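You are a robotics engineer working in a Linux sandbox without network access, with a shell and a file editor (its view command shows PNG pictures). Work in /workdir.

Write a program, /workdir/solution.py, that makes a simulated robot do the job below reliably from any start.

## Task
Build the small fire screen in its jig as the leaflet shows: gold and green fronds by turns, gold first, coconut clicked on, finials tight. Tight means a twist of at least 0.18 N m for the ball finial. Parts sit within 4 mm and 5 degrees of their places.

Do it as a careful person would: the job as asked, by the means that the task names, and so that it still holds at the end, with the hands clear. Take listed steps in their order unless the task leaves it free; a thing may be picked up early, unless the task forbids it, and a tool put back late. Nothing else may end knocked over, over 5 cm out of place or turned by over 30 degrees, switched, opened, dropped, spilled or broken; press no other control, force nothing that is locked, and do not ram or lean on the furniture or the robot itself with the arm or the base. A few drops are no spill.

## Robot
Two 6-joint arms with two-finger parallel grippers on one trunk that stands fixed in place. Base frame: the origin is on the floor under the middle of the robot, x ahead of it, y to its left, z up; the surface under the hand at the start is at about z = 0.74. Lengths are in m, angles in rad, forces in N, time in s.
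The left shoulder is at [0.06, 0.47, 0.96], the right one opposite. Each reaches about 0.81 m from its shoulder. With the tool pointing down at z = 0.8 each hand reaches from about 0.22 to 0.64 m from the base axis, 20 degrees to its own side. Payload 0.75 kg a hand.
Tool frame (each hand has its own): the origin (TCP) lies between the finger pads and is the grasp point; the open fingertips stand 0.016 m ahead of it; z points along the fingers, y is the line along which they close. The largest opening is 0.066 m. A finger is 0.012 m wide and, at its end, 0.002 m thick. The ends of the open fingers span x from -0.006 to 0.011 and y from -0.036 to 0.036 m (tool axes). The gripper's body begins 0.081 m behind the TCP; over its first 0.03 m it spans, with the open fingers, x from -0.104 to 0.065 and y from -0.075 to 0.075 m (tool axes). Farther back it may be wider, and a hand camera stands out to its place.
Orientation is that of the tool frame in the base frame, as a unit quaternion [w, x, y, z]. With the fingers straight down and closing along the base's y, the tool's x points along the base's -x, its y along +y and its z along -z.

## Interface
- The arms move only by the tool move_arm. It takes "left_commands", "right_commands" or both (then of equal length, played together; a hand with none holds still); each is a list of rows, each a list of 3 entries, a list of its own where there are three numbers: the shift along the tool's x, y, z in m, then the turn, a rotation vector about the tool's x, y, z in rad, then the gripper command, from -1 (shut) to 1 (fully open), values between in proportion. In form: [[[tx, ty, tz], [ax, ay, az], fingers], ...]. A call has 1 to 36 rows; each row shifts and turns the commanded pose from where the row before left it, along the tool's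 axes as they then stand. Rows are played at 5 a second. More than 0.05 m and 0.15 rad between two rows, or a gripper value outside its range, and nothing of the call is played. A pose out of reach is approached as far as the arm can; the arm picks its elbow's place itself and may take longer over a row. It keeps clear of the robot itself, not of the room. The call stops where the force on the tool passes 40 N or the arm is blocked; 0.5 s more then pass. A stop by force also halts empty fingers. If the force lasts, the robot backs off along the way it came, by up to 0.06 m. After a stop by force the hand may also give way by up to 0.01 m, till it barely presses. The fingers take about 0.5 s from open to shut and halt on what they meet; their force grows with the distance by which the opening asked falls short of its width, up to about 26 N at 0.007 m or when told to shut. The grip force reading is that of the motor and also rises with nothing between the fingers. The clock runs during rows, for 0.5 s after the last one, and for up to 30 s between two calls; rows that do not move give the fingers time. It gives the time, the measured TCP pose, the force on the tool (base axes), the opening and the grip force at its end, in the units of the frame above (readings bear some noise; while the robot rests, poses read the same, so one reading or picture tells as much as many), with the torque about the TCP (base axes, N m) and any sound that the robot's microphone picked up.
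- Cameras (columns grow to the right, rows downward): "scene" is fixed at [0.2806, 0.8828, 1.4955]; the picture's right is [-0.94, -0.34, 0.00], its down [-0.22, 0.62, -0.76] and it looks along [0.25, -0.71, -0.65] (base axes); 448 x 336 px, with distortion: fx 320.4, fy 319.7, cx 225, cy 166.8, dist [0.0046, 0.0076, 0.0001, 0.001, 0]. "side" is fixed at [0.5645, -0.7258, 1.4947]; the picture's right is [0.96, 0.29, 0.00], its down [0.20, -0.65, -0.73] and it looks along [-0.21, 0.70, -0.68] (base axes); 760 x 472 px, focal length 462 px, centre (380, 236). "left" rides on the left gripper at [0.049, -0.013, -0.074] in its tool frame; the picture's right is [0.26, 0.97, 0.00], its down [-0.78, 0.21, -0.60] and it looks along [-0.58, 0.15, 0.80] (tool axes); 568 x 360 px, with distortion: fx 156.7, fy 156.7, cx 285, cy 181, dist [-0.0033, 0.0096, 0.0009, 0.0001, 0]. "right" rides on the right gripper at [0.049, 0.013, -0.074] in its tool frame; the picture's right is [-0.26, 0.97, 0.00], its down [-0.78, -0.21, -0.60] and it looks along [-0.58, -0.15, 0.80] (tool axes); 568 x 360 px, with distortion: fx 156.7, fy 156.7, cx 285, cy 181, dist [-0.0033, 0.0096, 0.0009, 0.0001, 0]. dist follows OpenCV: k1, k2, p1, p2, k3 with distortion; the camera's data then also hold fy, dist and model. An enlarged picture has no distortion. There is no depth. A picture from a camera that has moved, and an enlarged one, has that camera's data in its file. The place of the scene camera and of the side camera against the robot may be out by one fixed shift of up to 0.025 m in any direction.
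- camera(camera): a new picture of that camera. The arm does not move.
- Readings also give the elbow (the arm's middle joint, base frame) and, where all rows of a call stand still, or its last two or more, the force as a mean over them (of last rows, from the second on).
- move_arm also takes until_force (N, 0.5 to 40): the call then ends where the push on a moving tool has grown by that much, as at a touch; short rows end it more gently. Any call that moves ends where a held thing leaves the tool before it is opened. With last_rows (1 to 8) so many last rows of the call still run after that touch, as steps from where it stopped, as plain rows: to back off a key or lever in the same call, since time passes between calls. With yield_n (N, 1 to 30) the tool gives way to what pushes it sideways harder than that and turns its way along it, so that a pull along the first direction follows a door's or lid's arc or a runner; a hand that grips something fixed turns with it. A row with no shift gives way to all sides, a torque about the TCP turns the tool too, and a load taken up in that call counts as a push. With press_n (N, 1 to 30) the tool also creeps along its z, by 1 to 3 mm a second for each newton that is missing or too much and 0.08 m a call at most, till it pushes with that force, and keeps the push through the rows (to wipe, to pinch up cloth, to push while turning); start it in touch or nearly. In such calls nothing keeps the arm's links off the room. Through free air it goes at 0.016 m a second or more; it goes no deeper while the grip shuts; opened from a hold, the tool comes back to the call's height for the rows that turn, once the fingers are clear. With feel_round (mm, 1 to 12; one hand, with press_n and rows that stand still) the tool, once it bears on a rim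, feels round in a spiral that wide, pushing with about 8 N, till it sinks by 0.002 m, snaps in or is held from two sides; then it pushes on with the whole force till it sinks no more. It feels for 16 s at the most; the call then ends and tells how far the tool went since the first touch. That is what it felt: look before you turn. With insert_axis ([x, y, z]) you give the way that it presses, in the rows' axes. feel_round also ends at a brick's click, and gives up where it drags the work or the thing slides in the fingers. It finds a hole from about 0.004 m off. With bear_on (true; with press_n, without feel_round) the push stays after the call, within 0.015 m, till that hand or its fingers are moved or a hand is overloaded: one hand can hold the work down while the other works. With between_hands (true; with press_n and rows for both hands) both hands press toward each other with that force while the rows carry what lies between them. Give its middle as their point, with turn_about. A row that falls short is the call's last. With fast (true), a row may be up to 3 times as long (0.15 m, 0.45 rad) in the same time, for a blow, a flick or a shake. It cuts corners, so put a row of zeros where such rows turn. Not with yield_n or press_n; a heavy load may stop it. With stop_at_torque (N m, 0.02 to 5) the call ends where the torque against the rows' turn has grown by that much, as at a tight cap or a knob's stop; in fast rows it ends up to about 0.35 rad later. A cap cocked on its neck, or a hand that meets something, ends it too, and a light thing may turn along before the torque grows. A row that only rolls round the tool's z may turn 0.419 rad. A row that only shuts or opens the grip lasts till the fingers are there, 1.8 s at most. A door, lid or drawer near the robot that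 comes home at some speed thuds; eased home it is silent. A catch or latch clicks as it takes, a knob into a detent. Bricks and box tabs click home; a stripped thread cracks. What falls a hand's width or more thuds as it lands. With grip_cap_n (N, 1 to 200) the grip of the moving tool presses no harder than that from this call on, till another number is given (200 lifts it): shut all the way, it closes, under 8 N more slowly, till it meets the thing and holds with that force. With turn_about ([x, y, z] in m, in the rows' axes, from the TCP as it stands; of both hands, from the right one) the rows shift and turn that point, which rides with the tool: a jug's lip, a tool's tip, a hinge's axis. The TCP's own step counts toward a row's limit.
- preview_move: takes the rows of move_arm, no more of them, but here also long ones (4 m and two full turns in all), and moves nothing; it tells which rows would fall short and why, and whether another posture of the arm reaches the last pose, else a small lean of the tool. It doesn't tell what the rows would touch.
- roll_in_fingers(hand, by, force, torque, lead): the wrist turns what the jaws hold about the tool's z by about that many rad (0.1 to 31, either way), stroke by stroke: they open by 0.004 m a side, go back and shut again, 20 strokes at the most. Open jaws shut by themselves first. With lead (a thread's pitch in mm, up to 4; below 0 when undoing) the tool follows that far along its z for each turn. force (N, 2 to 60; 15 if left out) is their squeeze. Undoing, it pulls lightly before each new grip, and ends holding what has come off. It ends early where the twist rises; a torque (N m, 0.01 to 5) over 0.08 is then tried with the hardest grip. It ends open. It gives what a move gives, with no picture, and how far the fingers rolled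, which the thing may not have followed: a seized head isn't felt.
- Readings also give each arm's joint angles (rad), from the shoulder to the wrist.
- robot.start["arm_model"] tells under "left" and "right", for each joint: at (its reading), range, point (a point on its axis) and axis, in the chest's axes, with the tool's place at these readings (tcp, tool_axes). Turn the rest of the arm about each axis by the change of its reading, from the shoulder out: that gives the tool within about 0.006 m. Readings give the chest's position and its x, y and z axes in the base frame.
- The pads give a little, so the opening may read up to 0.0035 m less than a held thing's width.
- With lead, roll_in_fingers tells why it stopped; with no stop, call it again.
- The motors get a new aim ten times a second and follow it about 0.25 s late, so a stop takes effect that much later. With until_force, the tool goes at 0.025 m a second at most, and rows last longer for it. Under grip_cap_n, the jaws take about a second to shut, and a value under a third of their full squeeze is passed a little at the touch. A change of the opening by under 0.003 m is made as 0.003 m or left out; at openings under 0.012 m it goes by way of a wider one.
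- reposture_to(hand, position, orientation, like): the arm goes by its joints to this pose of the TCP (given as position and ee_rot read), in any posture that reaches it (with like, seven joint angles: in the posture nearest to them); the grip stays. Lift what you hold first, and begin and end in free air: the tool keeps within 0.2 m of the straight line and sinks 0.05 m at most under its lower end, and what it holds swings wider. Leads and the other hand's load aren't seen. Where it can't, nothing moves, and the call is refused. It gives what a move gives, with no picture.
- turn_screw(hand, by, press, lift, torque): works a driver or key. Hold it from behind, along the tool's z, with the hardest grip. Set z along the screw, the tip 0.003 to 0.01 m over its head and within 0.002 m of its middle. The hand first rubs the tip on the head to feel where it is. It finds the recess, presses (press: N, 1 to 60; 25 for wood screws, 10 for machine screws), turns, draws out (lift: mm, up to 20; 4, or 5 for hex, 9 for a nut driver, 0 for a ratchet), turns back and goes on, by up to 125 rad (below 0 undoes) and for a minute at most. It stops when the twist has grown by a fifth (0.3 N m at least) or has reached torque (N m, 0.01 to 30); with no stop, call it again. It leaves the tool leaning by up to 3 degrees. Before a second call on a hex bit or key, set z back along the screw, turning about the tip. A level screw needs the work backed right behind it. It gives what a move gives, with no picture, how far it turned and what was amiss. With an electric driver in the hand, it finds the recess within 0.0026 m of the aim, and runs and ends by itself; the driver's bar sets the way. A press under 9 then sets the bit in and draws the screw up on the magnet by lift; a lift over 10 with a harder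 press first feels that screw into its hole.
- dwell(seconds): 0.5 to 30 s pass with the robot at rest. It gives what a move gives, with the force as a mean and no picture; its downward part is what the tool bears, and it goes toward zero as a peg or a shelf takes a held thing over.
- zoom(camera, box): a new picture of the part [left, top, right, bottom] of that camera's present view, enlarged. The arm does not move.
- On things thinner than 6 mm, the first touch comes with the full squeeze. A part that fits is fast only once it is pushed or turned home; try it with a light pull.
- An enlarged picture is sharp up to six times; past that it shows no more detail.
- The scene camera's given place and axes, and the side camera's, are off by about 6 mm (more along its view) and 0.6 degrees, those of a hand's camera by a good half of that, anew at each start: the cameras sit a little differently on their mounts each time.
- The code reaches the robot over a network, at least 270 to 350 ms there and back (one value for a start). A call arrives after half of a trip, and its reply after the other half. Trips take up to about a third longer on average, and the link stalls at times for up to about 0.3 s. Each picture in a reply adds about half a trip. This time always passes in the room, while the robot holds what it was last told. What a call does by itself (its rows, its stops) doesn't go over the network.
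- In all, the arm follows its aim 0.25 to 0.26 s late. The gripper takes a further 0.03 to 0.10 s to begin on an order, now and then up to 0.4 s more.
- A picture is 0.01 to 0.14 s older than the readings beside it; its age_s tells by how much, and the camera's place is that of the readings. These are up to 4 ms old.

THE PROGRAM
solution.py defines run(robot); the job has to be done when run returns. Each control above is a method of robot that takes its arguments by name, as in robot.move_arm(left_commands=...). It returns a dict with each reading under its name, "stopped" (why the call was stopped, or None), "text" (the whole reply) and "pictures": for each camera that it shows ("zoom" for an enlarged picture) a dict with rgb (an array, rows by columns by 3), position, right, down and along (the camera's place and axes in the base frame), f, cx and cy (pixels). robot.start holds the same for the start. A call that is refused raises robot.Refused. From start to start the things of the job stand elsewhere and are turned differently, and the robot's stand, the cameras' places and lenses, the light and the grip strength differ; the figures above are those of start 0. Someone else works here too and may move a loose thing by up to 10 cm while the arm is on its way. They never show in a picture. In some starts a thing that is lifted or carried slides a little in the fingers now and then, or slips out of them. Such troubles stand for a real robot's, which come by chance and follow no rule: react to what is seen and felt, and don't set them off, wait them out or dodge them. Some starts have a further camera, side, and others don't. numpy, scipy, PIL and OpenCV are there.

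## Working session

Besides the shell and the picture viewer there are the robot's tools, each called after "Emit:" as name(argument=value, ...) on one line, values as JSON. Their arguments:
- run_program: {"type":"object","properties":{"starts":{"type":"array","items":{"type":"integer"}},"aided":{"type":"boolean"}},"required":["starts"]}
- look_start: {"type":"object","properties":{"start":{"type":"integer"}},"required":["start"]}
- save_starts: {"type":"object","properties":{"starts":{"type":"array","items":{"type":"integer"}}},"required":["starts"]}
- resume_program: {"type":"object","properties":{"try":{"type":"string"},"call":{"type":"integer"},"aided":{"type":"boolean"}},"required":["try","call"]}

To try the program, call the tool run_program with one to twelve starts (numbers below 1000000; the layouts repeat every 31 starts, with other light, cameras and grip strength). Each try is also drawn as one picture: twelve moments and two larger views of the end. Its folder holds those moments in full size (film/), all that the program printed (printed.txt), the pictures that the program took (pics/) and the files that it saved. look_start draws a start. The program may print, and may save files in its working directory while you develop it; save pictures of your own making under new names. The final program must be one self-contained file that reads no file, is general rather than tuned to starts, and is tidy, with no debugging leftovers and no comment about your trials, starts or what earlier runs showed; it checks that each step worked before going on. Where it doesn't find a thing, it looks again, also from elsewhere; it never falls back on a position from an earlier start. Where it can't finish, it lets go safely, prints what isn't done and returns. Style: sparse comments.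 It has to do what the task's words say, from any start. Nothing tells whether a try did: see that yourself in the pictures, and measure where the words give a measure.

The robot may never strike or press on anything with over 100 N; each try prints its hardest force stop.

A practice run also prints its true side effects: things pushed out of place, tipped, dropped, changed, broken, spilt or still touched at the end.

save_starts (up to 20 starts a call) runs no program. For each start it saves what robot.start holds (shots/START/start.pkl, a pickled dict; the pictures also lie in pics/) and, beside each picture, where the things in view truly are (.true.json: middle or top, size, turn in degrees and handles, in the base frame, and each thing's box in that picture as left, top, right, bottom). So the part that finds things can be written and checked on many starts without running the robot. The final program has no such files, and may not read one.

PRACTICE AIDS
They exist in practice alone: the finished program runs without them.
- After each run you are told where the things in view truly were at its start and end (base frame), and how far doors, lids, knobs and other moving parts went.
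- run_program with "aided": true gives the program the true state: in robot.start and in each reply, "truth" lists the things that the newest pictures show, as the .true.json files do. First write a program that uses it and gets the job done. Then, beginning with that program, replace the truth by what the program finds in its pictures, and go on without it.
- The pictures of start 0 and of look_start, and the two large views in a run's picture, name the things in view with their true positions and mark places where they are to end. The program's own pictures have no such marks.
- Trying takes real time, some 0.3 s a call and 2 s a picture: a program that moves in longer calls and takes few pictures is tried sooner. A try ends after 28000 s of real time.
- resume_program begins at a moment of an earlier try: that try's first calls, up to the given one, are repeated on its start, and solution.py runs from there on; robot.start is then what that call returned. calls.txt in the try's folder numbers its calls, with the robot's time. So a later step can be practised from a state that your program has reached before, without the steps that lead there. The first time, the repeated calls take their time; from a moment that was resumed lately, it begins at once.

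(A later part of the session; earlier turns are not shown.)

```bash
cd /workdir; cat src/l_job.py src/h_kit.py
```

```text
# ---------------------------------------------------------------- the job

ATTEMPTS = 18
ELBOW_ROOM = Shape([rod(OTHER, 170, 0, 300)])


class Job:
    def __init__(self, robot):
        self.scene = Scene()
        self.arms = [Arm(self.scene.belief, name, robot.start) for name in ('left', 'right')]
        stock(self.scene)
        self.seats, self.planner = leaflet(self.scene.jig), Planner(self.scene, self.arms)
        self.motion = Motion(robot, self.planner)
        self.sight, self.jig_clear = Sight(robot, self.scene, self.motion), False

    def holder(self, part):
        return next((arm for arm in self.arms if arm.held is part), None)

    def other(self, arm):
        return self.arms[1 - self.arms.index(arm)]

    def seat(self, name):
        return next(seat for seat in self.seats if seat.name == name)

    def loose(self, name=None):
        fitted = [seat.part for seat in self.seats]
        return [b for b in self.scene.bodies if isinstance(b, Part) and b not in fitted and name in (None, b.name)]

    def coming(self, seats):
        """The solids that will fill these seats."""
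        shapes = {b.name: b.shape for b in self.scene.bodies}
        return [(shapes[seat.name], seat.pose(), 0) for seat in seats if not seat.part]

    def require(self, part, *arguments):
        part.found = self.sight.check(part, *arguments)
        if not part.found:
            self.sight.doubted |= {part} - set(self.loose())
            raise Trouble(f'the {part.name} is not where it was expected')

    def reach_for(self, part, leg):
        arm, motion, G, planned = leg.arm, self.motion, leg.grip.pose, part.pose
        opening = self.planner.opening(part, planned @ G, leg.grip.width)
        motion.travel(arm, planned @ G @ shift(z=-BACK_OFF), leg.q_from[4], opening)
        self.require(part, (1.5, 1.5))
        T = part.pose @ G
        distance, angle = apart(planned @ G, T)
        if distance > 6 * MM or angle > 8 * DEG:
            raise Trouble(f'the {part.name} has moved')
        motion.glide(arm, [T @ shift(z=-0.75 * BACK_OFF), T @ shift(z=-3 * MM), T])
        if apart(arm.tool.pose, T)[0] > 6 * MM + 2 * self.planner.daring:
            self.back_out(part, leg, f'the hand is blocked at the {part.name}')
        motion.home_in(arm, lambda: T)
        if not leg.grip.firm:
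            motion.glide(arm, [shift(z=-6 * MM) @ T])  # till the fingertips touch what the part lies on

    def back_out(self, part, leg, reason):
        self.motion.glide(leg.arm, [leg.arm.tool.pose @ shift(z=-BACK_OFF)])
        part.shunned.append(leg.grip.pose)
        raise Trouble(reason)

    def take(self, part, leg, lifting):
        arm, motion, grip = leg.arm, self.motion, leg.grip
        other, host, place = self.other(arm), part.parent, part.local
        handed = other.held is part
        if not handed:
            motion.park(other)
        self.reach_for(part, leg)
        gentle = part.cocks and isinstance(host, Body) and lifting and grip.width > 0.02
        motion.set_fingers(arm, 0, 8 if gentle else FULL_GRIP)
        note('grip', part.name, round(arm.width * 1e3, 1), round(grip.width * 1e3, 1))  #dev
        least, most = (grip.width - 4.5 * MM, grip.width + 2.5 * MM) if grip.firm else (3 * MM, grip.width + 5 * MM)
        if not least < arm.width < most:
            motion.set_fingers(arm, opening_for(max(arm.width, grip.width)))
            self.back_out(part, leg, f'the fingers missed the {part.name}')
        part.attach(arm.tool, doubt(1, 1, grip.pose))
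        if handed:
            self.let_go(other, part)
        arm.held, arm.grip = part, grip
        if lifting and not handed:
            self.lift(part, leg, host, place)
        if gentle:
            motion.set_fingers(arm, 0)
        motion.park(other)

    def lift(self, part, leg, host, place):
        """Draws a part clear of its host, and puts it back if it does not come free."""
        arm, T, hosts = leg.arm, leg.arm.tool.pose, [host] * isinstance(host, Body)
        start = pose(rz(yaw_of(part.pose)), part.pose[:3, 3]) if hosts and part.cocks else part.pose
        part.last_rest = (host, place) if hosts else None
        for way in (leg.way_out, shift(z=6 * MM) @ leg.way_out[-1:]):
            self.motion.glide(arm, way @ start @ inv(part.local), 0.005 if hosts else 0.008, push=2 * len(hosts))
            part.found = self.sight.check(part, (3, 2), 2, hosts)
            if host in self.sight.doubted:
                break
            if not part.found:
                raise Trouble(f'the {part.name} is not seen in the fingers')
            if gap(as_solids(hosts), apply(part.pose, part.shape.corners)[None], 0, 0.01)[0] > 3 * MM:
                return
        self.motion.glide(arm, [T], 0.005)
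        part.put(host, place, doubt(1, 0.7))
        part.shunned.append(leg.grip.pose)
        self.let_go(arm, part)
        raise Trouble(f'the {part.name} sticks to the {host.name}')

    def let_go(self, arm, part):
        arm.held = None
        self.motion.set_fingers(arm, self.planner.opening(part, arm.tool.pose, arm.grip.width))
        self.motion.glide(arm, [arm.tool.pose @ shift(z=-BACK_OFF)])

    def lay_down(self, part, leg):
        arm, motion = leg.arm, self.motion
        motion.travel(arm, leg.way_in[-1] @ leg.target @ inv(part.local), leg.q_to[4])
        self.require(part, (1.5, 1))
        T = leg.target @ inv(part.local)
        motion.glide(arm, [shift(z=8 * MM) @ T, shift(z=-MM) @ T], 0.005)
        part.attach(self.scene.ground, doubt(4, 3, shift(*part.balance)))
        part.laying_cost += 3
        self.let_go(arm, part)
        self.require(part, (2, 2))

    def carry(self, part, seat, legs):
        begun = seat is not None and seat.bears(part)
        for leg in legs:
            if leg.arm.held is not part:
                self.take(part, leg, not begun)
            if leg.kind == 'lay down':
                return self.lay_down(part, leg)
            if leg.kind == 'hand over':
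                self.motion.travel(leg.arm, leg.target @ inv(part.local), leg.q_to[4])
            if leg.kind == 'fit':
                FITTINGS.get(seat.name, Fitting)(self, seat, leg).run(begun)
                seat.part = part

    def regain(self, part):
        """Looks for a part in the fingers or on its last host, then anywhere."""
        last = part.middle
        if part.parent is self.scene.ground and part.last_rest:
            part.put(*part.last_rest, doubt(1, 1))
        if self.holder(part) or isinstance(part.parent, Body):
            self.motion.park(*self.arms)
            part.found = True
            part.found = part.known and self.sight.check(part, (3, 2), 3)
        if not part.found and self.holder(part):
            raise Trouble(f'the {part.name} is not seen in the fingers')
        if not part.found and part.parent in self.sight.doubted:
            raise Trouble(f'the {part.parent.name} has been shifted')
        if not part.found:
            self.sight.hunt(part, [np.append(last[:2], TABLE_Z)] * bool(in_workspace(last)))

    def review(self):
        """Looks again at the racks and fitted parts that a picture has cast doubt on."""
        for body in [b for b in self.scene.bodies if b in self.sight.doubted]:
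            seat = next((s for s in self.seats if s.part is body), None)
            self.motion.park(*self.arms)
            note('review', body.name)  #dev
            if isinstance(body, Part):
                body.found = self.sight.check(body, (2, 2), 3)
            else:
                self.sight.relocate(body)
            if seat and not (body.found and seat.fits(body.pose)):
                seat.part = None
        self.sight.doubted.clear()

    def dare_more(self):
        self.planner.daring = min(self.planner.daring + MM, 3 * MM)

    def set_aside(self, part, coming):
        legs = self.planner.aside(part, coming)
        if not legs:
            self.dare_more()
            raise Trouble(f'no grip moves the {part.name} aside')
        self.carry(part, None, legs)

    def clear_jig(self):
        """Lays the trunk aside if feet and rail would cover it."""
        seat, coming = self.seats[3], self.coming(self.seats[:3])
        trunk = next(b for b in self.scene.bodies if b.name == seat.name)
        if not trunk.known:
            self.regain(trunk)
        clear = 0 if self.holder(trunk) else gap(coming, apply(trunk.pose, trunk.dots)[None], 0, 0.06)[0]
        self.jig_clear = clear > 0.05 or clear > 8 * MM and self.planner.legs(trunk, seat, coming)[0] < 14
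        if not self.jig_clear:
            self.set_aside(trunk, coming)

    def unblock(self, part, seat):
        """Moves a loose neighbour that keeps the hands from a part."""
        def distance(other):
            return norm((other.middle - part.middle)[:2])
        near = [b for b in self.loose() if b is not part and b.known and b.laying_cost < np.inf and distance(b) < 0.17]
        near.sort(key=distance)
        for k, other in enumerate(near[:4]):
            if self.planner.legs(part, seat, going=near[:k + 1])[1]:
                self.planner.daring = 0.0
                return self.set_aside(other, [(ELBOW_ROOM, shift(*part.middle[:2], TABLE_Z), 0), *self.coming(self.seats)])

    def fill(self, seat):
        """Plans and carries out the way of the part that is easiest to bring to a seat."""
        parts = self.loose(seat.name)
        for arm in self.arms:
            if arm.held and arm.held not in parts:
                self.set_aside(arm.held, self.coming(self.seats))
        parts = [b for b in parts if self.holder(b)] or [b for b in parts if seat.bears(b)] or parts
        for part in parts:
            if not part.known:
                self.regain(part)
        _, legs, part = min([(*self.planner.legs(part, seat), part) for part in parts], key=lambda plan: plan[0])
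        if not legs and self.planner.daring > 1.5 * MM and not self.holder(part):
            self.unblock(part, seat)
        if not legs or legs[-1].kind == 'keep':
            self.dare_more()
        if not legs:
            raise Trouble(f'no grip brings the {seat.name} to its place')
        self.carry(part, seat, legs)

    def next_seat(self):
        return next((seat for seat in self.seats if not seat.part), None)

    def step(self, seat):
        if self.sight.doubted:
            self.review()
        elif not self.jig_clear:
            self.clear_jig()
        else:
            for _ in range(2 * (seat.name == 'plain rail')):
                if abs(panel_lean(self)) > 6 * MM:
                    straighten_panel(self)
            self.fill(seat)
            if not self.next_seat():
                self.motion.park(*self.arms)
                self.sight.inspect([s.part for s in self.seats])
                self.review()

    def build(self):
        self.sight.survey()
        checkpoint('survey')  #dev
        self.assemble()

    def assemble(self):
        attempts = Counter()
        while seat := self.next_seat():
            stage = seat, self.jig_clear
            attempts[stage] += 1
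            if attempts[stage] == 1:
                self.planner.daring = 0.0
            try:
                self.step(seat)
            except Trouble as trouble:
                note('TROUBLE', trouble)  #dev
                print(trouble)
                attempts[stage] += trouble.setback
            checkpoint(seat.name if seat.part else '')  #dev
            if attempts[stage] >= ATTEMPTS and not seat.part:
                raise Trouble(f'giving up on the {seat.name}')

    def put_away(self, arm):
        """Lays down what a hand holds; if no good spot is found, it is lowered till it touches."""
        part = arm.held
        part.laying_cost, part.found = 0, True
        with suppress(Trouble):
            self.set_aside(part, [])
        if arm.held:
            height = apply(part.pose, part.shape.corners)[:, 2].min() - TABLE_Z
            with suppress(Trouble):
                self.motion.glide(arm, [shift(z=-height) @ arm.tool.pose], 0.005, until_force=12)
            part.attach(self.scene.ground, 0)
            self.let_go(arm, part)

    def wind_up(self):
        for arm in self.arms:
            with suppress(Trouble):
                if arm.held:
                    self.put_away(arm)
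            with suppress(Trouble):
                self.motion.park(arm)
        missing = [seat.name for seat in self.seats if not seat.part]
        print('Not done: ' + ', '.join(missing) if missing else 'The fire screen is built.')


def run(robot):
    job = Job(robot)
    try:
        job.build()
    except Trouble as trouble:
        print(trouble)
    job.wind_up()
# ---------------------------------------------------------------- the kit

FROND_KINDS = 'drooping', 'arching', 'rising', 'upright'
SPINDLE_Y, TRUNK_TOP, SPINDLE_TOP, HUB = 29.9, 98.7, 170.4, 8.0


def at(x=0.0, y=0.0, z=0.0, R=np.eye(3)):
    return pose(R, np.array([x, y, z]) * MM)


def both_ways(*azimuths):
    return [a + half for a in azimuths for half in (0, 180)]


def foot_holds():
    pin = [Hold(at(z=70), 12.8, AROUND, (2, 10)), Hold(at(z=83), 12.8, AROUND, (2, 10), 0.4)]
    return [*pin, Hold(at(z=38), 23.8, AROUND, (8,), 0.5), *[Hold(at(x, 0, 26), 7.6, (0, 180), (9,), 1) for x in (-30, 30)]]


def rail_holds(low, high):
    """Round the bar, the more aslant the shallower so as to miss the channel, or across bar and channel."""
    slants = [(4, (2,)), (12, (2, 7)), (24, (7, 10)), (30, (9, 11)), (36, (11, 12.5))]
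    holds = []
    for y in range(-60, 61, 15):
        holds += [Hold(at(0, y, 12.1, rx(90 * DEG)), 21.8, both_ways(90 - a, 90 + a), depths, a / 24) for a, depths in slants]
        holds.append(Hold(at(0, y, (low + high) / 2, rx(90 * DEG)), high - low, (0, 180), (6,), 5))
    return holds


def trunk_holds():
    flats = both_ways(0, 15, 75, 90, 105, 165)
    stations = [(0, 8, 2, 22.5), (1.3, 20, 11, 22.2), (7.6, 40, 21, 21.2), (16.6, 60, 28, 20.4), (27.2, 80, 23, 19.4)]
    stem = [Hold(at(0, y, z, rx(-lean * DEG)), width, AROUND, (4, 11), max(40 - z, 0) / 20) for y, z, lean, width in stations]
    return [*stem, Hold(at(z=-16), 10.2, flats, (11,), 2), *[Hold(at(0, SPINDLE_Y, z), 7.2, flats, (10,), 2) for z in (108, 125)]]


def frond_holds(kind, side):
    """Round the hub, on its faces or the blade's; a frond that lies flat also aslant or by the blade's edges."""
    stations, slants = spline(FROND_RIBS[kind], 9), np.array([0, 18, -18, 36, -36]) * DEG
    rib = stations[:, :3] * (1, side, 1)
    holds = [Hold(at(z=HUB - 1.2), 20.8, both_ways(*range(50, 131, 10)), (10,))]
    holds += [Hold(at(z=HUB / 2, R=rx(np.pi / 2 + a)), HUB * np.cos(a) + 20.8 * np.sin(abs(a)), (0, 180), (8, 13),
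                   2 + 25 * abs(a), a == 0) for a in slants]
    for k in range(1, 7):
        along = unit(rib[k + 1] - rib[k - 1])
        across = unit(cross(EX, along))
        frame = at(*rib[k], np.column_stack([across, cross(along, across), along]))
        if k < 6:
            holds.append(Hold(frame, 5, (0, 180), (6,), 4 + 0.6 * k))
        holds += [Hold(frame @ pose(ry(a)), 2 * stations[k, 3] / np.cos(a) + 14 * np.tan(abs(a)) + 3, (90, 270), (11.5, 14),
                       20 + 15 * abs(a) + 2 * abs(k - 3), False) for a in slants]
    return holds


def upright_holds():
    return [Hold(at(z=z), 21.6, AROUND, (2,), abs(z - 110) / 200) for z in (50, 90, 130, 180)]


def panel_holds():
    return [Hold(at(x, 0, 198.4), 4.8, (0, 180), (0, 7), abs(x) / 100) for x in range(-50, 51, 10)]


def finial_holds():
    return [Hold(at(z=27.6), 26.6, AROUND, (4,)), Hold(at(z=20.5, R=rx(np.pi / 2)), 41, (0, 180), (9,), 5)]


class Seat:
    """A place in the screen: what goes there, on which hosts, and how far it slides down to get there."""
    most_visits, strictness = 3, (1, 1, 1)

    def __init__(self, name, hosts, offset, symmetry, depth):
        self.name, self.hosts, self.offset, self.depth, self.part = name, hosts, offset, depth * MM, None
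        self.spins, self.visits = pose(rz(np.arange(symmetry) * 2 * np.pi / symmetry)), 0

    def pose(self, height=0.0):
        ends = [(host.part.pose if host.part else host.pose()) @ self.offset @ shift(z=height) for host in self.hosts]
        if len(ends) == 1:
            return ends[0]
        left, right = (M[:3, 3] for M in ends)
        y = unit(left - right)
        x = unit(cross(y, EZ))
        return pose(np.column_stack([x, y, cross(x, y)]), (left + right) / 2)

    def targets(self):
        return self.pose() @ self.spins

    def approach(self):
        """Moves of the seated part to the poses by which it comes, the nearest first."""
        return np.array([shift(-8 * MM * (len(self.hosts) - 1), 0, self.depth + 10 * MM)])

    def way(self):
        """All moves of the seated part that the hand must be able to make."""
        return np.concatenate([upward(self.depth + 3 * MM), self.approach()])

    def resumed(self, part):
        """Targets and way for a part that is partway in."""
        return self.pose() @ pose(rz([yaw_of(inv(self.pose()) @ part.pose)])), self.way()

    def misfit(self, M):
        """Height of a pose above the seat, its distance from the seat's axis, and its turn."""
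        D = inv(self.pose()) @ M
        turn = tilt_of(D) if len(self.spins) > 2 else norm(rotvec(D @ self.spins)).min()
        return D[2, 3], norm(D[:2, 3] * self.strictness[:2]), turn * self.strictness[2]

    def fits(self, M, within=None):
        """Whether a pose is in line with the seat and no higher above it than within, or than pictures can tell."""
        (height, aside, turn), droops = self.misfit(M), 'frond' in self.name
        return height < (within or (3.5 + 2 * droops) * MM) and aside < 3.5 * MM and turn < (11 + 5 * droops) * DEG

    def bears(self, part):
        """Whether a part has been left partway in, and is better pushed on than drawn out."""
        hosted = part.known and isinstance(part.parent, Body)
        return hosted and self.visits < self.most_visits and self.fits(part.pose, self.depth + MM)


class CoconutSeat(Seat):
    most_visits, strictness = np.inf, (0.4, 0.4, 1)


class PanelSeat(Seat):
    most_visits, strictness = np.inf, (0.4, 0.6, 0.7)

    def resumed(self, part):
        return part.pose[None], upward(4 * MM)

    def targets(self):
        """The panel may lean toward the robot where the arm would not reach otherwise."""
        return np.concatenate([self.pose() @ pose(rx(-lean * DEG)) @ self.spins for lean in range(13)])

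    def approach(self):
        """The panel slides in between the left upright and the tree, and then turns into line."""
        pivot = apply(self.pose(), 0.04 * EX)
        turns = [shift(z=self.depth + lift * MM) @ turn_about(yaw * DEG * EZ, pivot) for yaw, lift in ((7, 9), (20, 35))]
        return np.array(turns + [pose(p=rz(20 * DEG) @ EY * d) @ turns[-1] for d in (0.05, 0.12, 0.2, 0.31)])


class TopSeat(Seat):
    most_visits, strictness = 6, (0.45, 0.8, 0.8)


class FinialSeat(Seat):
    most_visits, strictness = np.inf, (0.6, 0.6, 1)

    def way(self):
        strokes = [turn_about(a * DEG * EZ, self.pose()[:3, 3]) for a in (18, 36, 18, 0, -18, -36)]
        return np.concatenate([super().way(), strokes])


def stock(scene):
    """Adds fixtures and parts to the scene, the racked ones in their places on the racks."""
    def fixture(name, lofts):
        scene.bodies.append(Body(scene.belief, name, Shape(lofts)))
        return scene.bodies[-1]

    def part(name, lofts, weight, holds, rack=None, place=None, sunk=0, stands=False):
        new = Part(scene.belief, name, Shape(lofts), weight, holds, stands)
        if rack:
            new.put(rack, place, doubt(0.4, 0.3))
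            new.found, new.sunk = True, sunk * MM
        scene.bodies.append(new)

    rack = fixture('rail rack', rail_rack_shape())
    scene.jig = fixture('jig', jig_shape())
    part('socketed rail', socketed_rail_shape(), 4.2, rail_holds(1.2, 43.1), rack, at(45, 0, 35), 33)
    part('plain rail', plain_rail_shape(), 3.1, rail_holds(-11, 23), rack, at(-45, 0, 35), 33)
    for colour, side, lofts in (('green', -1, green_rack_shape()), ('gold', 1, gold_rack_shape())):
        rack = fixture(colour + ' rack', lofts)
        for kind, (x, z) in enumerate(FROND_POSTS):
            place = at(x, 0, z + 0.4, rx(-side * 2.5 * DEG))
            part(f'{FROND_KINDS[kind]} {colour} frond', frond_shape(kind, side), 0.2, frond_holds(kind, side), rack, place, 13)
    rack = fixture('foot rack', foot_rack_shape())
    for x, y in UPRIGHT_PEGS:
        part('upright', upright_shape(), 2.0, upright_holds(), rack, at(x, y, 18), 22, stands=True)
    part('panel', panel_shape(), 5.8, panel_holds(), fixture('panel rack', panel_rack_shape()), at(z=18), 37)
    fixture('easel', easel_shape())
    part('trunk', trunk_shape(), 1.4, trunk_holds())
    for _ in range(2):
        part('foot', foot_shape(), 2.4, foot_holds())
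    for _ in range(2):
        part('finial', finial_shape(), 0.4, finial_holds(), stands=True)
    part('coconut', coconut_shape(), 0.2, [Hold(at(z=15), 22, AROUND, (6, 11))], stands=True)


def leaflet(jig):
    """The seats in the order of assembly."""
    base = Seat('jig', [], None, 1, 0)
    base.part = jig
    feet = [Seat('foot', [base], at(0, y, 8.6), 2, 22) for y in (160, -160)]
    rail = Seat('socketed rail', feet, at(z=44.2), 1, 50)
    trunk = Seat('trunk', [rail], at(-42.1, -88, 28.8), 1, 27)
    names = [f'{kind} {colour} frond' for kind in FROND_KINDS for colour in ('gold', 'green')]
    *heights, crown = TRUNK_TOP + HUB * np.arange(9)
    fronds = [Seat(name, [trunk], at(0, SPINDLE_Y, z), 1, SPINDLE_TOP - z) for name, z in zip(names, heights)]
    coconut = CoconutSeat('coconut', [trunk], at(0, SPINDLE_Y, crown + 3), 18, SPINDLE_TOP - crown)
    uprights = [Seat('upright', [foot], at(z=68.4), 18, 26) for foot in feet]
    panel = PanelSeat('panel', [rail], at(z=22.4, R=rz(90 * DEG)), 2, 20)
    top = TopSeat('plain rail', uprights, at(z=201.4), 2, 34)
    finials = [FinialSeat('finial', [upright], at(z=227.5), 18, 8) for upright in uprights]
    return [*feet, rail, trunk, *fronds, coconut, *uprights, panel, top, *finials]
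```

```bash
cd /workdir; cat runs/018_start125/printed.txt | tail -3 | cut -c1-200; for s in 124 126 127 129 130 134 135 139 152; do echo == $s; grep -n -i "trouble\|stopped" runs/018_start$s/log.txt | cut -c1-170 | awk '{c[substr($0,index($0,"]"))]++; if(c[substr($0,index($0,"]"))]<=2) print}' | head -12; done
```

```text
== 124
52:[98 120s c32] TROUBLE the foot has moved
== 126
309:[321 521s c56] TROUBLE the rising gold frond sticks to the gold rack
391:[409 703s c93] TROUBLE no grip brings the upright gold frond to its place
681:[684 1320s c148] TROUBLE the plain rail does not sit in its place
716:[708 1370s c154] STOP move_arm stopped in row 2 (left hand): the held thing left the tool; the commanded pose is now the measured one
754:[741 1436s c163] TROUBLE the plain rail does not sit in its place
775:[756 1471s c166] STOP move_arm stopped in row 2 (left hand): the held thing left the tool; the commanded pose is now the measured one
869:[832 1629s c252] TROUBLE no grip brings the plain rail to its place
886:[841 1676s c256] TROUBLE the plain rail has moved
1046:[1018 2201s c271] STOP move_arm stopped in row 22 (left hand): the torque grew by the amount asked; the commanded pose is now the measured one
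1047:[1018 2201s c271]   glide -4 [-1.4 -0.2 -0.9]mm [-0.  -0.3 -0.4]deg [-0.9 -0.2  0.4] [-0.02 -0.04  0.  ] stopped in row 22 (left hand): the torque grew by the amount
1064:[1039 2255s c271] STOP move_arm stopped in row 19 (left hand): the torque grew by the amount asked; the commanded pose is now the measured one
1065:[1039 2255s c271]   glide -4 [ 2.5 -1.8 -1.2]mm [-0.5 -0.2 19.9]deg [ 4.7 -2.3  4.7] [ 0.02  0.1  -0.07] stopped in row 19 (left hand): the torque grew by the amount
== 127
405:[448 775s c85] TROUBLE the left arm cannot follow a straight line
419:[464 828s c92] TROUBLE no clear path for the left arm
729:[754 1473s c136] TROUBLE the left arm cannot follow a straight line
804:[810 1595s c155] TROUBLE the hand is blocked at the finial
856:[865 1704s c159] TROUBLE the finial does not go in
949:[981 2036s c162] STOP move_arm stopped in row 5 (left hand): the torque grew by the amount asked; the commanded pose is now the measured one
950:[981 2036s c162]   glide -4 [-0.4 -0.2 -0.1]mm [ 0.2 -0.3 60.3]deg [-4.9  2.9 -3.3] [ 0.02 -0.04 -0.03] stopped in row 5 (left hand): the torque grew by the amount as
965:[999 2073s c162] STOP move_arm stopped in row 5 (left hand): the torque grew by the amount asked; the commanded pose is now the measured one
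966:[999 2073s c162]   glide -4 [-0.5 -0.1  0.2]mm [ 0.2 -0.4 63.5]deg [-5.6  2.1 -0.5] [-0.08 -0.11 -0.07] stopped in row 5 (left hand): the torque grew by the amount as
978:[1014 2105s c162] STOP move_arm stopped in row 3 (left hand): the torque grew by the amount asked; the commanded pose is now the measured one
979:[1014 2105s c162]   glide -4 [ 0.6 -1.6 -0.7]mm [ 0.5 -0.2 76.2]deg [-5.   3.6 -2.1] [ 0.01 -0.03 -0.08] stopped in row 3 (left hand): the torque grew by the amount a
== 129
628:[683 1273s c118] TROUBLE the plain rail does not sit in its place
707:[745 1407s c134] TROUBLE the plain rail does not sit in its place
930:[916 1759s c178] STOP move_arm stopped in row 2 (left hand): the held thing left the tool; the commanded pose is now the measured one
1340:[1247 2374s c242] STOP move_arm stopped in row 2 (left hand): the held thing left the tool; the commanded pose is now the measured one
1953:[1734 3278s c330] TROUBLE the hand is blocked at the finial
2077:[1890 3735s c334] STOP move_arm stopped in row 15 (left hand): the torque grew by the amount asked; the commanded pose is now the measured one
2078:[1890 3735s c334]   glide -4 [ 1.6  0.1 -0.1]mm [-1.2  0.1  4.4]deg [ 1.5 -0.9 -0.4] [-0.28 -0.01 -0.24] stopped in row 15 (left hand): the torque grew by the amount
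2090:[1904 3766s c334] TROUBLE the left arm cannot follow a straight line
2098:[1910 3779s c335] STOP move_arm stopped in row 4 (left hand): the torque grew by the amount asked; the commanded pose is now the measured one
2099:[1910 3779s c335]   glide -4 [ 2.8  1.5 -1.6]mm [ 0.3 -0.7 49.1]deg [ 5.3 -0.8  5.3] [ 0.09  0.07 -0.25] stopped in row 4 (left hand): the torque grew by the amount 
2107:[1919 3798s c335] STOP move_arm stopped in row 19 (left hand): the held thing left the tool; the commanded pose is now the measured one
2108:[1920 3801s c335] TROUBLE a move was stopped: stopped in row 19 (left hand): the held thing left the tool; the commanded pose is now the measured one
== 130
723:[939 1841s c133] STOP move_arm stopped in row 3 (left hand): the torque grew by the amount asked; the commanded pose is now the measured one
724:[939 1841s c133]   glide -4 [0.3 6.3 1.4]mm [ -2.2  -0.2 118.9]deg [-4.2  4.1 -0.3] [-0.05 -0.05 -0.05] stopped in row 3 (left hand): the torque grew by the amount as
739:[958 1890s c133] STOP move_arm stopped in row 22 (left hand): the torque grew by the amount asked; the commanded pose is now the measured one
740:[958 1890s c133]   glide -4 [ 1.2  1.5 -0.1]mm [ 0.1 -0.3 -0.3]deg [ 2.1 -0.7  2.2] [ 0.12  0.12 -0.02] stopped in row 22 (left hand): the torque grew by the amount a
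799:[1033 2140s c134] STOP move_arm stopped in row 22 (left hand): the torque grew by the amount asked; the commanded pose is now the measured one
800:[1033 2140s c134]   glide -4 [0.4 1.9 1. ]mm [ 0.1 -0.3 -0.3]deg [2.2 0.1 2.7] [ 0.13  0.15 -0.03] stopped in row 22 (left hand): the torque grew by the amount asked;
822:[1061 2226s c135] STOP move_arm stopped in row 20 (left hand): the held thing left the tool; the commanded pose is now the measured one
823:[1062 2228s c135] TROUBLE a move was stopped: stopped in row 20 (left hand): the held thing left the tool; the commanded pose is now the measured one
838:[1076 2264s c135] STOP move_arm stopped in row 18 (left hand): the held thing left the tool; the commanded pose is now the measured one
839:[1077 2266s c135] TROUBLE a move was stopped: stopped in row 18 (left hand): the held thing left the tool; the commanded pose is now the measured one
850:[1086 2282s c136] STOP move_arm stopped in row 3 (left hand): the torque grew by the amount asked; the commanded pose is now the measured one
851:[1086 2282s c136]   glide -4 [-0.1 -3.1 -2.2]mm [-1.2  1.3 65.6]deg [ 2.2 -0.9  3. ] [-0.08  0.26 -0.13] stopped in row 3 (left hand): the torque grew by the amount a
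== 134
740:[775 1576s c144] STOP move_arm stopped in row 22 (left hand): the torque grew by the amount asked; the commanded pose is now the measured one
741:[775 1576s c144]   glide -4 [-1.6 -2.4  0.2]mm [ 0.1  0.  -0.4]deg [-1.3  0.9 -1. ] [ 0.03 -0.06  0.02] stopped in row 22 (left hand): the torque grew by the amount a
785:[830 1750s c145] STOP move_arm stopped in row 15 (left hand): the held thing left the tool; the commanded pose is now the measured one
786:[831 1752s c145] TROUBLE a move was stopped: stopped in row 15 (left hand): the held thing left the tool; the commanded pose is now the measured one
795:[838 1766s c146] STOP move_arm stopped in row 7 (left hand): the torque grew by the amount asked; the commanded pose is now the measured one
796:[838 1766s c146]   glide -4 [-2.7 -4.4 -1.4]mm [-0.6  0.9 34.2]deg [ 4.8 -0.7  5.2] [-0.02  0.27 -0.35] stopped in row 7 (left hand): the torque grew by the amount as
803:[846 1784s c146] STOP move_arm stopped in row 16 (left hand): the held thing left the tool; the commanded pose is now the measured one
804:[847 1786s c146] TROUBLE a move was stopped: stopped in row 16 (left hand): the held thing left the tool; the commanded pose is now the measured one
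959:[1038 2258s c151] STOP move_arm stopped in row 12 (right hand): the torque grew by the amount asked; the commanded pose is now the measured one
960:[1038 2258s c151]   glide -4 [ 2.1  1.1 18.7]mm [ 1.9 -1.6 27.5]deg [4.4 3.2 4. ] [-0.07  0.05  0.02] stopped in row 12 (right hand): the torque grew by the amount as
== 135
741:[809 1684s c135] STOP move_arm stopped in row 21 (left hand): the torque grew by the amount asked; the commanded pose is now the measured one
742:[809 1684s c135]   glide -4 [ 0.9  1.7 -0. ]mm [ 0.2 -0.4 13.7]deg [ 2.1 -1.2  2.9] [ 0.01  0.09 -0.08] stopped in row 21 (left hand): the torque grew by the amount a
765:[838 1775s c136] STOP move_arm stopped in row 23 (left hand): the held thing left the tool; the commanded pose is now the measured one
766:[839 1777s c136] TROUBLE a move was stopped: stopped in row 23 (left hand): the held thing left the tool; the commanded pose is now the measured one
782:[854 1820s c137] STOP move_arm stopped in row 21 (left hand): the held thing left the tool; the commanded pose is now the measured one
783:[855 1822s c137] TROUBLE a move was stopped: stopped in row 21 (left hand): the held thing left the tool; the commanded pose is now the measured one
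792:[862 1835s c137] STOP move_arm stopped in row 3 (left hand): the torque grew by the amount asked; the commanded pose is now the measured one
793:[862 1835s c137]   glide -4 [-1.9 -0.2 -0.2]mm [-0.8 -0.2 82.7]deg [-2.3  1.4 -3.9] [-0.24 -0.08 -0.41] stopped in row 3 (left hand): the torque grew by the amount as
799:[869 1850s c137] STOP move_arm stopped in row 18 (left hand): the held thing left the tool; the commanded pose is now the measured one
800:[870 1854s c137] TROUBLE a move was stopped: stopped in row 18 (left hand): the held thing left the tool; the commanded pose is now the measured one
810:[878 1868s c138] STOP move_arm stopped in row 3 (left hand): the torque grew by the amount asked; the commanded pose is now the measured one
811:[878 1868s c138]   glide -4 [-1.5 -1.1 -0.2]mm [-0.7 -0.2 84.2]deg [-1.7  2.  -1.2] [-0.17 -0.06 -0.41] stopped in row 3 (left hand): the torque grew by the amount as
== 139
853:[919 1929s c125] STOP move_arm stopped in row 6 (left hand): the torque grew by the amount asked; the commanded pose is now the measured one
854:[919 1929s c125]   glide -4 [ 1.  -2.1 -0.5]mm [-0.3  0.3 39.2]deg [-2.3  2.3 -2.6] [-0.07 -0.08 -0.06] stopped in row 6 (left hand): the torque grew by the amount as
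994:[1099 2384s c128] STOP move_arm stopped in row 3 (left hand): the torque grew by the amount asked; the commanded pose is now the measured one
995:[1099 2384s c128]   glide -4 [ 0.9 -3.4 -0.3]mm [-0.3 -0.2 65.3]deg [-4.7  3.7 -0.4] [-0.12 -0.09 -0.1 ] stopped in row 3 (left hand): the torque grew by the amount a
== 152
313:[414 676s c71] TROUBLE the rising gold frond sticks to the gold rack
442:[558 1004s c96] STOP move_arm stopped in row 8 (right hand): the held thing left the tool; the commanded pose is now the measured one
443:[558 1004s c96] TROUBLE a move was stopped: the coconut slipped out
594:[719 1369s c118] TROUBLE the panel does not sit in its channel
785:[904 1874s c142] STOP move_arm stopped in row 23 (left hand): the torque grew by the amount asked; the commanded pose is now the measured one
786:[904 1874s c142]   glide -4 [-0.7 -0.8 -0.7]mm [ 0.3 -0.4 -0.5]deg [ 1.6 -0.9  0.8] [ 0.   -0.05 -0.01] stopped in row 23 (left hand): the torque grew by the amount a
897:[1043 2221s c145] STOP move_arm stopped in row 14 (right hand): the torque grew by the amount asked; the commanded pose is now the measured one
898:[1043 2221s c145]   glide -4 [-2.2  1.4  0.8]mm [ 1.   0.3 -0.2]deg [0.7 1.6 1.1] [-0.06  0.05 -0.09] stopped in row 14 (right hand): the torque grew by the amount as
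932:[1086 2333s c145] STOP move_arm stopped in row 14 (right hand): the torque grew by the amount asked; the commanded pose is now the measured one
933:[1086 2333s c145]   glide -4 [-2.4  2.2  0.2]mm [ 0.9  0.4 -0.5]deg [-0.6 -0.2  0.3] [-0.03 -0.05 -0.02] stopped in row 14 (right hand): the torque grew by the amount
971:[1133 2453s c146]   glide -4 [0.5 2.7 0. ]mm [-0.2 -0.5  1.8]deg [6.9 6.8 4.8] [-0.13  0.06 -0.43] stopped in row 14 (right hand): the torque grew by the amount asked
```

```bash
cd /workdir; cat dev/fs.py; python dev/fs.py 018_start124 018_start126 018_start127 018_start129 018_start130 018_start134 018_start135 018_start139 018_start152 2>&1 | cut -c1-900
```

```text
import re,sys
for run in sys.argv[1:]:
    print('\n==',run,end=''); on=False
    for l in open(f'/workdir/runs/{run}/log.txt'):
        n=l.split()[0][1:]
        if 'plan finial' in l: on=True; print('\n'+n,re.sub(r' at \[.*?\]| q4[^\']*','',l.split('finial')[1].strip())[:130],end=' | ')
        if not on: continue
        m=re.search(r'stroke (\d+) (\{.*\}) ([\d.]+) ([\d.]+) (-?[\d.]+) (\w+)',l)
        if m: print(f"{m[1] if m[1]!=last else ''}{'s' if '0.12' in m[2] else 't' if m[2]!='{}' else 'f'}{float(m[5])*100:.0f}{'!' if m[6]=='True' else ''}{'('+m[4]+'N)' if m[2]=='{}' else ''}",end=' '); last=m[1]
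        elif 'misfit' in l: print('h'+'/'.join(f'{float(x):.1f}' for x in l.split('misfit [')[1].split(']')[0].split()[::2]),end=' ')
        elif 'TROUBLE' in l: print(n,l.split('TROUBLE')[1].strip()[-22:],end=' ')
        elif 'plan' in l: last=''

== 018_start124
692 [ inf 4.14] ['lay down right tilt 13>11 lee 0.47 0.46', 'fit left tilt 24>25 lee 0.49 0.52'] | 
692 [2.42] ['fit left tilt 25>25 lee 0.17 0.52'] | h6.9/0.6 120t6 h6.8/0.5 t9 t8 t10 t4 t7 t8 h4.4/0.3 t4 t4 t6 t10 t10 t7 h2.2/0.1 t5 t5 t5 t5 t11 t27 h0.4/0.3 36f32(33.3N) f35(33.1N) h0.9/0.3 
817 [2.78] ['fit right tilt 48>47 lee 0.48 0.41'] | h7.1/0.8 84t7 h6.7/0.2 t11 t11 t6 t6 t12 t11 h5.1/0.5 t9 t9 t7 t13 t5 t12 h3.5/0.5 t5 t8 t7 t8 t9 t10 h2.0/0.7 t9 t10 t12 t13 t4 t13 h0.3/0.3 t10 t32 36f37(33.1N) f22(30.9N) f44(33.3N) h-0.2/0.1 
== 018_start126
872 [ inf 4.51] ['lay down right tilt 3>4 lee 0.47 0.40', 'fit left tilt 35>35 lee 0.41 0.52'] | 
872 [ inf 4.44] ['lay down right tilt 26>21 lee 0.62 0.41', 'fit left tilt 36>35 lee 0.51 0.52'] | 
890 [ inf 4.53] ['lay down right tilt 3>4 lee 0.48 0.40', 'fit left tilt 36>35 lee 0.34 0.51'] | 
890 [1.14] ['fit left tilt 37>35 lee 0.52 0.51'] | h7.5/0.7 120t13 h7.3/0.7 t2 t7 t5 t7 t-1 t6 h5.8/0.8 t11 t3 t8 t9 t4 t9 h3.9/0.9 t11 t2 t10 t8 t7 t8 h2.1/0.8 t5 t7 t9 t8 t5 t0! h0.9/0.6 36f7(28.5N) f4(30.0N) 120t6 t-7! 36f19(27.5N) f42(30.0N) h0.5/0.8 f39(30.6N) h0.6/0.6 
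1064 [1.76] ['fit right tilt 36>34 lee 0.61 0.45'] | h6.9/0.1 108t6 h6.8/0.4 t7 t6 t3 t9 t9 t-4 h4.7/0.7 t8 t8 t6 t10 t11 t11 h2.5/0.2 t8 t13 t10 t6 t13 t10 h0.7/0.6 t11 t32 36f26(24.9N) f22(29.2N) f8(29.7N) f30(29.5N) h-0.1/0.9 f26(29.3N) f31(25.1N) h-0.3/1.4 
== 018_start127
805 [2.52] ['fit left tilt 24>25 lee 0.14 0.52'] | 
805 [ inf 4.39] ['lay down right tilt 23>24 lee 0.59 0.33', 'fit left tilt 12>13 lee 0.56 0.34'] | 810  blocked at the finial 
810 [2.82] ['fit left tilt 36>37 lee 0.27 0.54'] | 
810 [ inf 4.07] ['lay down right tilt 1>2 lee 0.48 0.41', 'fit left tilt 24>25 lee 0.49 0.52'] | h9.4/1.6 h9.4/1.6 h9.6/1.8 h9.6/1.8 h9.3/0.4 h9.3/0.4 h19.1/0.2 865  finial does not go in 
865 [1.35] ['fit left tilt 180>32 lee -0.24 0.56'] | h7.9/1.1 78t2 h8.3/0.2 t2 t4 t7 t5 t-1 t2 h6.7/0.1 t2 t2 t4 t4 t6 t4 h5.9/0.3 t3 t7 t2 t-2 t1 t2 h4.1/0.4 t3 t1 t2 t-3! 36f10(25.4N) f4(25.9N) h3.0/0.2 78t-7! 36f8(25.9N) f8(26.0N) 78t-8! 36f8(25.6N) f8(26.8N) h2.5/0.3 78t1 t2 t14 t19 36f35(25.7N) f39(25.9N) h1.1/0.2 
1061 [2.4] ['fit right tilt 48>49 lee 0.37 0.43'] | h6.9/1.1 90t7 h6.6/1.0 t12 t8 t11 t10 t9 t3 h4.6/1.1 t7 t12 t11 t9 t10 t11 h3.1/1.0 t8 t4 t6 t9 t7 t8 h1.3/1.0 t6 t10 t8 t12 t9 t28 h-0.3/0.9 36f28(26.3N) f15(24.8N) f31(26.1N) f12(24.7N) f23(26.0N) f11(24.3N) h-0.3/1.1 f17(24.5N) 90t28 36f-6(25.0N) f8(25.2N) 90t34 36f29(26.0N) h-0.3/1.1 f21(25.8N) f8(25.4N) f28(25.7N) f6(24.7N) f27(26.1N) f22(21.9N) h-0.3/0.7 
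== 018_start129
1729 [4.99] ['fit left tilt 46>47 lee 0.13 0.45'] | 
1729 [2.2] ['fit left tilt 22>23 lee 0.18 0.49'] | 1734  blocked at the finial 
1734 [4.74] ['fit left tilt 47>47 lee 0.13 0.44'] | 
1734 [2.83] ['fit left tilt 34>36 lee 0.29 0.52'] | h8.7/1.2 66t1 h8.1/0.2 78t6 t5 t6 t-1 t9 t2 h6.4/0.4 t6 t6 t5 t5 t6 t2 h4.8/0.6 t1 t1 t8 t6 t3 t4 h3.4/0.4 t2 t4 t5 t5 t3 t-1 h1.9/0.5 t5 t4 t3 t-24! 36f36(25.9N) f38(26.0N) 1904 follow a straight line 
1904 [1.59] ['fit left tilt 22>21 lee 0.46 0.46'] | h1.3/0.6 54t-25! h0.5/1.0 1920 s now the measured one 
1920 [1.6] ['fit left tilt 22>22 lee 0.47 0.47'] | h1.3/0.2 54t-20! h0.8/1.0 132t-35! 36f19(26.1N) f24(25.4N) 1949 s now the measured one 
1949 [1.63] ['fit left tilt 22>22 lee 0.47 0.47'] | h1.2/0.6 48t-25! h0.5/1.4 126t-21! 36f33(26.2N) f31(25.5N) h0.7/1.2 
1982 [2.16] ['fit right tilt 47>49 lee 0.47 0.44'] | h7.4/0.9 78t7 h6.9/0.6 84t10 t8 t5 t8 t7 t13 h5.3/0.9 t8 t3 t9 t7 t11 t7 h3.8/0.9 t8 t6 t7 t7 t-10! 36f1(26.1N) h2.1/1.0 f3(26.1N) 84t7 t8 t9 t8 t5 h0.8/0.8 t11 t9 t35 36f27(26.4N) f36(25.9N) f40(26.1N) h0.0/0.2 
== 018_start130
807 [3.29] ['fit left tilt 22>23 lee 0.11 0.48'] | 
807 [4.24] ['fit left tilt 47>47 lee 0.08 0.67'] | h7.9/1.4 120t5 h7.5/0.6 t8 t8 t6 t5 t3 t6 h5.6/0.7 t4 t10 t5 t4 t5 t5 h3.6/0.5 t4 t7 t5 t7 t9 t7 h1.6/0.4 t8 t9 t9 t-5! 36f6(33.4N) f4(33.1N) h0.8/0.5 120t5 t-2! 36f4(33.5N) f5(32.9N) 120t6 t1 h0.9/0.6 t5 t3 t4 t-4 t3 t2 h0.8/0.6 t2 t1 t6 t4 t5 t-3! h0.7/0.8 36f4(33.5N) f5(33.0N) 120t7 t6 t10 1062 s now the measured one 
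1062 [1.09] ['fit left tilt 36>37 lee 0.61 0.62'] | h0.6/1.2 102t38 h0.1/0.5 1077 s now the measured one 
1077 [1.34] ['fit left tilt 24>24 lee 0.50 0.50'] | h0.1/0.9 72t-13! h0.3/0.7 1096 s now the measured one 
1096 [1.3] ['fit left tilt 24>24 lee 0.50 0.51'] | h0.2/1.0 66t50 h0.5/0.9 1112 s now the measured one 
1112 [1.23] ['fit left tilt 37>37 lee 0.57 0.59'] | h0.3/1.2 114t-32! h0.3/0.7 156t-17! 36f50(33.3N) f48(28.6N) h0.3/0.6 
1141 [2.13] ['fit right tilt 49>48 lee 0.55 0.44'] | h7.8/1.1 78t7 h7.4/0.6 84t8 t9 t10 t6 t4 t8 h5.8/0.6 t11 t9 t7 t9 t6 t7 h4.0/0.6 t11 t10 t10 t4 t10 t11 h2.3/0.7 t12 t10 t9 t5 t10 t5 h0.6/0.7 t4 t46 36f40(31.6N) f39(30.9N) h0.3/0.5 
== 018_start134
702 [2.44] ['fit left tilt 36>37 lee 0.22 0.54'] | 
702 [ inf 4.23] ['lay down right tilt 12>10 lee 0.41 0.37', 'fit left tilt 37>37 lee 0.42 0.54'] | h7.8/0.7 120t13 h7.5/0.2 t7 t13 t11 t8 t9 t9 h5.6/0.3 t10 t8 t10 t12 t2! 36f8(33.0N) h3.9/0.1 f9(32.9N) 120t9 t12 t10 t6 t13 h2.2/0.4 t9 t11 t14 831 s now the measured one 
831 [0.99] ['fit left tilt 37>37 lee 0.53 0.53'] | h1.4/0.5 66t-35! h0.5/0.3 847 s now the measured one 
847 [1.6] ['fit left tilt 37>36 lee 0.52 0.52'] | h1.0/0.4 72t39 h0.5/0.5 126t42 36f40(33.3N) f41(33.6N) h0.5/0.1 
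878 [3.62] ['fit right tilt 62>59 lee 0.39 0.30'] | h6.8/0.5 72t9 h6.8/0.6 t13 t8 t11 t10 t12 t12 h5.4/0.6 t13 t12 t11 t13 t5 t9 h3.9/0.3 t14 t9 t14 t9 t9 t8 h2.2/0.5 t11 t8 t9 t12 t7 t8 h0.9/0.6 t12 t10 t10 t11 t10 t2! h-0.5/0.9 36f43(33.4N) f17(32.0N) f41(33.2N) h0.5/1.7 
== 018_start135
725 [3.95] ['fit left tilt 48>48 lee 0.08 0.44'] | 
725 [2.25] ['fit left tilt 36>36 lee 0.18 0.65'] | h7.7/1.4 120t10 h7.2/1.2 126t4 t6 t9 t14 t8 t10 h4.8/1.3 t9 t5 t9 t10 t7 t6 h2.4/1.5 t-8! 36f10(32.3N) f9(31.7N) 126t10 t6 t10 h0.5/1.5 839 s now the measured one 
839 [0.97] ['fit left tilt 25>24 lee 0.51 0.51'] | h0.7/0.4 60t35 h1.0/0.6 855 s now the measured one 
855 [1.39] ['fit left tilt 24>24 lee 0.49 0.49'] | h0.9/0.3 84t-41! h0.5/0.8 870 s now the measured one 
870 [1.39] ['fit left tilt 24>24 lee 0.49 0.50'] | h0.9/0.4 84t-41! h0.6/0.7 138t-26! 36f65(32.5N) f40(32.5N) h1.1/0.5 
903 [2.19] ['fit right tilt 47>48 lee 0.45 0.44'] | h6.9/0.9 78t9 h7.5/1.4 84t7 t-4! 36f1(33.1N) f5(32.6N) 84t9 t6 h6.8/1.5 t12 t10 t4 t8 t10 t8 h5.0/1.5 t9 t7 t12 t5 t6 t-1 h3.4/1.3 t8 t8 t10 t7 t9 t13 h1.6/1.5 t7 t5 t5 t50 36f32(32.4N) f41(32.8N) h0.6/0.9 
== 018_start139
666 [3.94] ['fit left tilt 39>36 lee 0.19 0.51'] | 
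666 [ inf 4.21] ['lay down right tilt 1>2 lee 0.42 0.44', 'fit left tilt 25>26 lee 0.35 0.46'] | h7.9/1.5 66t3 h7.8/0.7 t10 t4 t4 t6 t8 t4 h7.1/1.6 t4 t5 t3 t4 t4 t0 h6.1/1.6 t5 t2 t4 t3 t0 t0 h5.5/2.9 t4 t5 t2 t2 t1 t4 h4.9/3.6 t1 t3 t5 t8 t3 t1 h4.2/3.6 t7 t2 t2 t3 t6 t6 h3.4/3.5 t5 t6 t7 t5 t5 t4 h2.4/3.2 t5 t3 t5 t6 t3 t3 h1.7/3.7 t5 t5 t3 t4 t-6! 36f6(25.5N) h0.9/3.8 f9(27.0N) 66t5 t-2 t2 t0 t2 h0.7/3.5 t-1 t2 t4 t3 t-2 t0 h0.8/4.1 t-1 t1 t1 t1 t0 t2 h0.7/4.9 t7 t1 t2 t5 t-1 t2 h0.8/5.3 t1 t1 t2 t2 t1 t4 h0.5/5.3 t2 t0 t4 t3 t3 t3 h0.7/5.3 t2 t7 t-10! 36f25(26.6N) f18(26.0N) f28(27.1N) h0.8/0.7 
1122 [2.5] ['fit right tilt 48>48 lee 0.38 0.51'] | h6.9/0.7 108t11 h6.7/0.8 t10 t11 t10 t11 t7 t10 h4.4/0.8 t13 t11 t8 t8 t8 t12 h2.3/0.7 t6 t8 t17 t6 t5 t10 h0.2/0.9 t6 t39 36f29(26.9N) f35(27.0N) f22(26.0N) f36(27.7N) h-0.2/1.1 
== 018_start152
806 [2.43] ['fit left tilt 37>38 lee 0.19 0.53'] | 
806 [ inf 4.66] ['lay down right tilt 3>3 lee 0.63 0.27', 'fit left tilt 32>38 lee 0.43 0.53'] | h8.5/0.4 120t7 h8.1/0.7 126t10 t6 t8 t6 t9 t8 h5.5/0.6 t8 t7 t8 t7 t9 t9 h3.0/0.6 t8 t7 t-1! 36f7(33.1N) f8(32.6N) 126t39 h1.0/0.8 36f9(32.6N) f28(33.3N) f32(32.9N) f36(32.9N) h0.9/0.6 
944 [3.38] ['fit right tilt 63>59 lee 0.43 0.30'] | h6.7/0.6 72t5 h6.6/0.8 t11 t10 t8 t6 t11 t14 h5.2/1.1 t10 t7 t10 t8 t10 t6 h3.7/1.0 t11 t5 t10 t-9! 36f2(33.3N) f3(33.1N) h2.4/0.8 72t8 t14 t12 t8 t11 t6 h0.9/1.0 t-2! 36f2(33.1N) f2(33.1N) 72t9 t8 t10 h-0.2/1.1 t7 t34 36f13(30.9N) f0(30.0N) 72t-43! 36f24(33.1N) h-0.8/0.4 f23(32.9N) f25(33.1N) f26(33.2N) f20(33.0N) f27(32.7N) f20(32.6N) h-0.9/0.6 f22(33.1N) f21(27.7N) f24(33.1N) h-0.7/1.2 
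```

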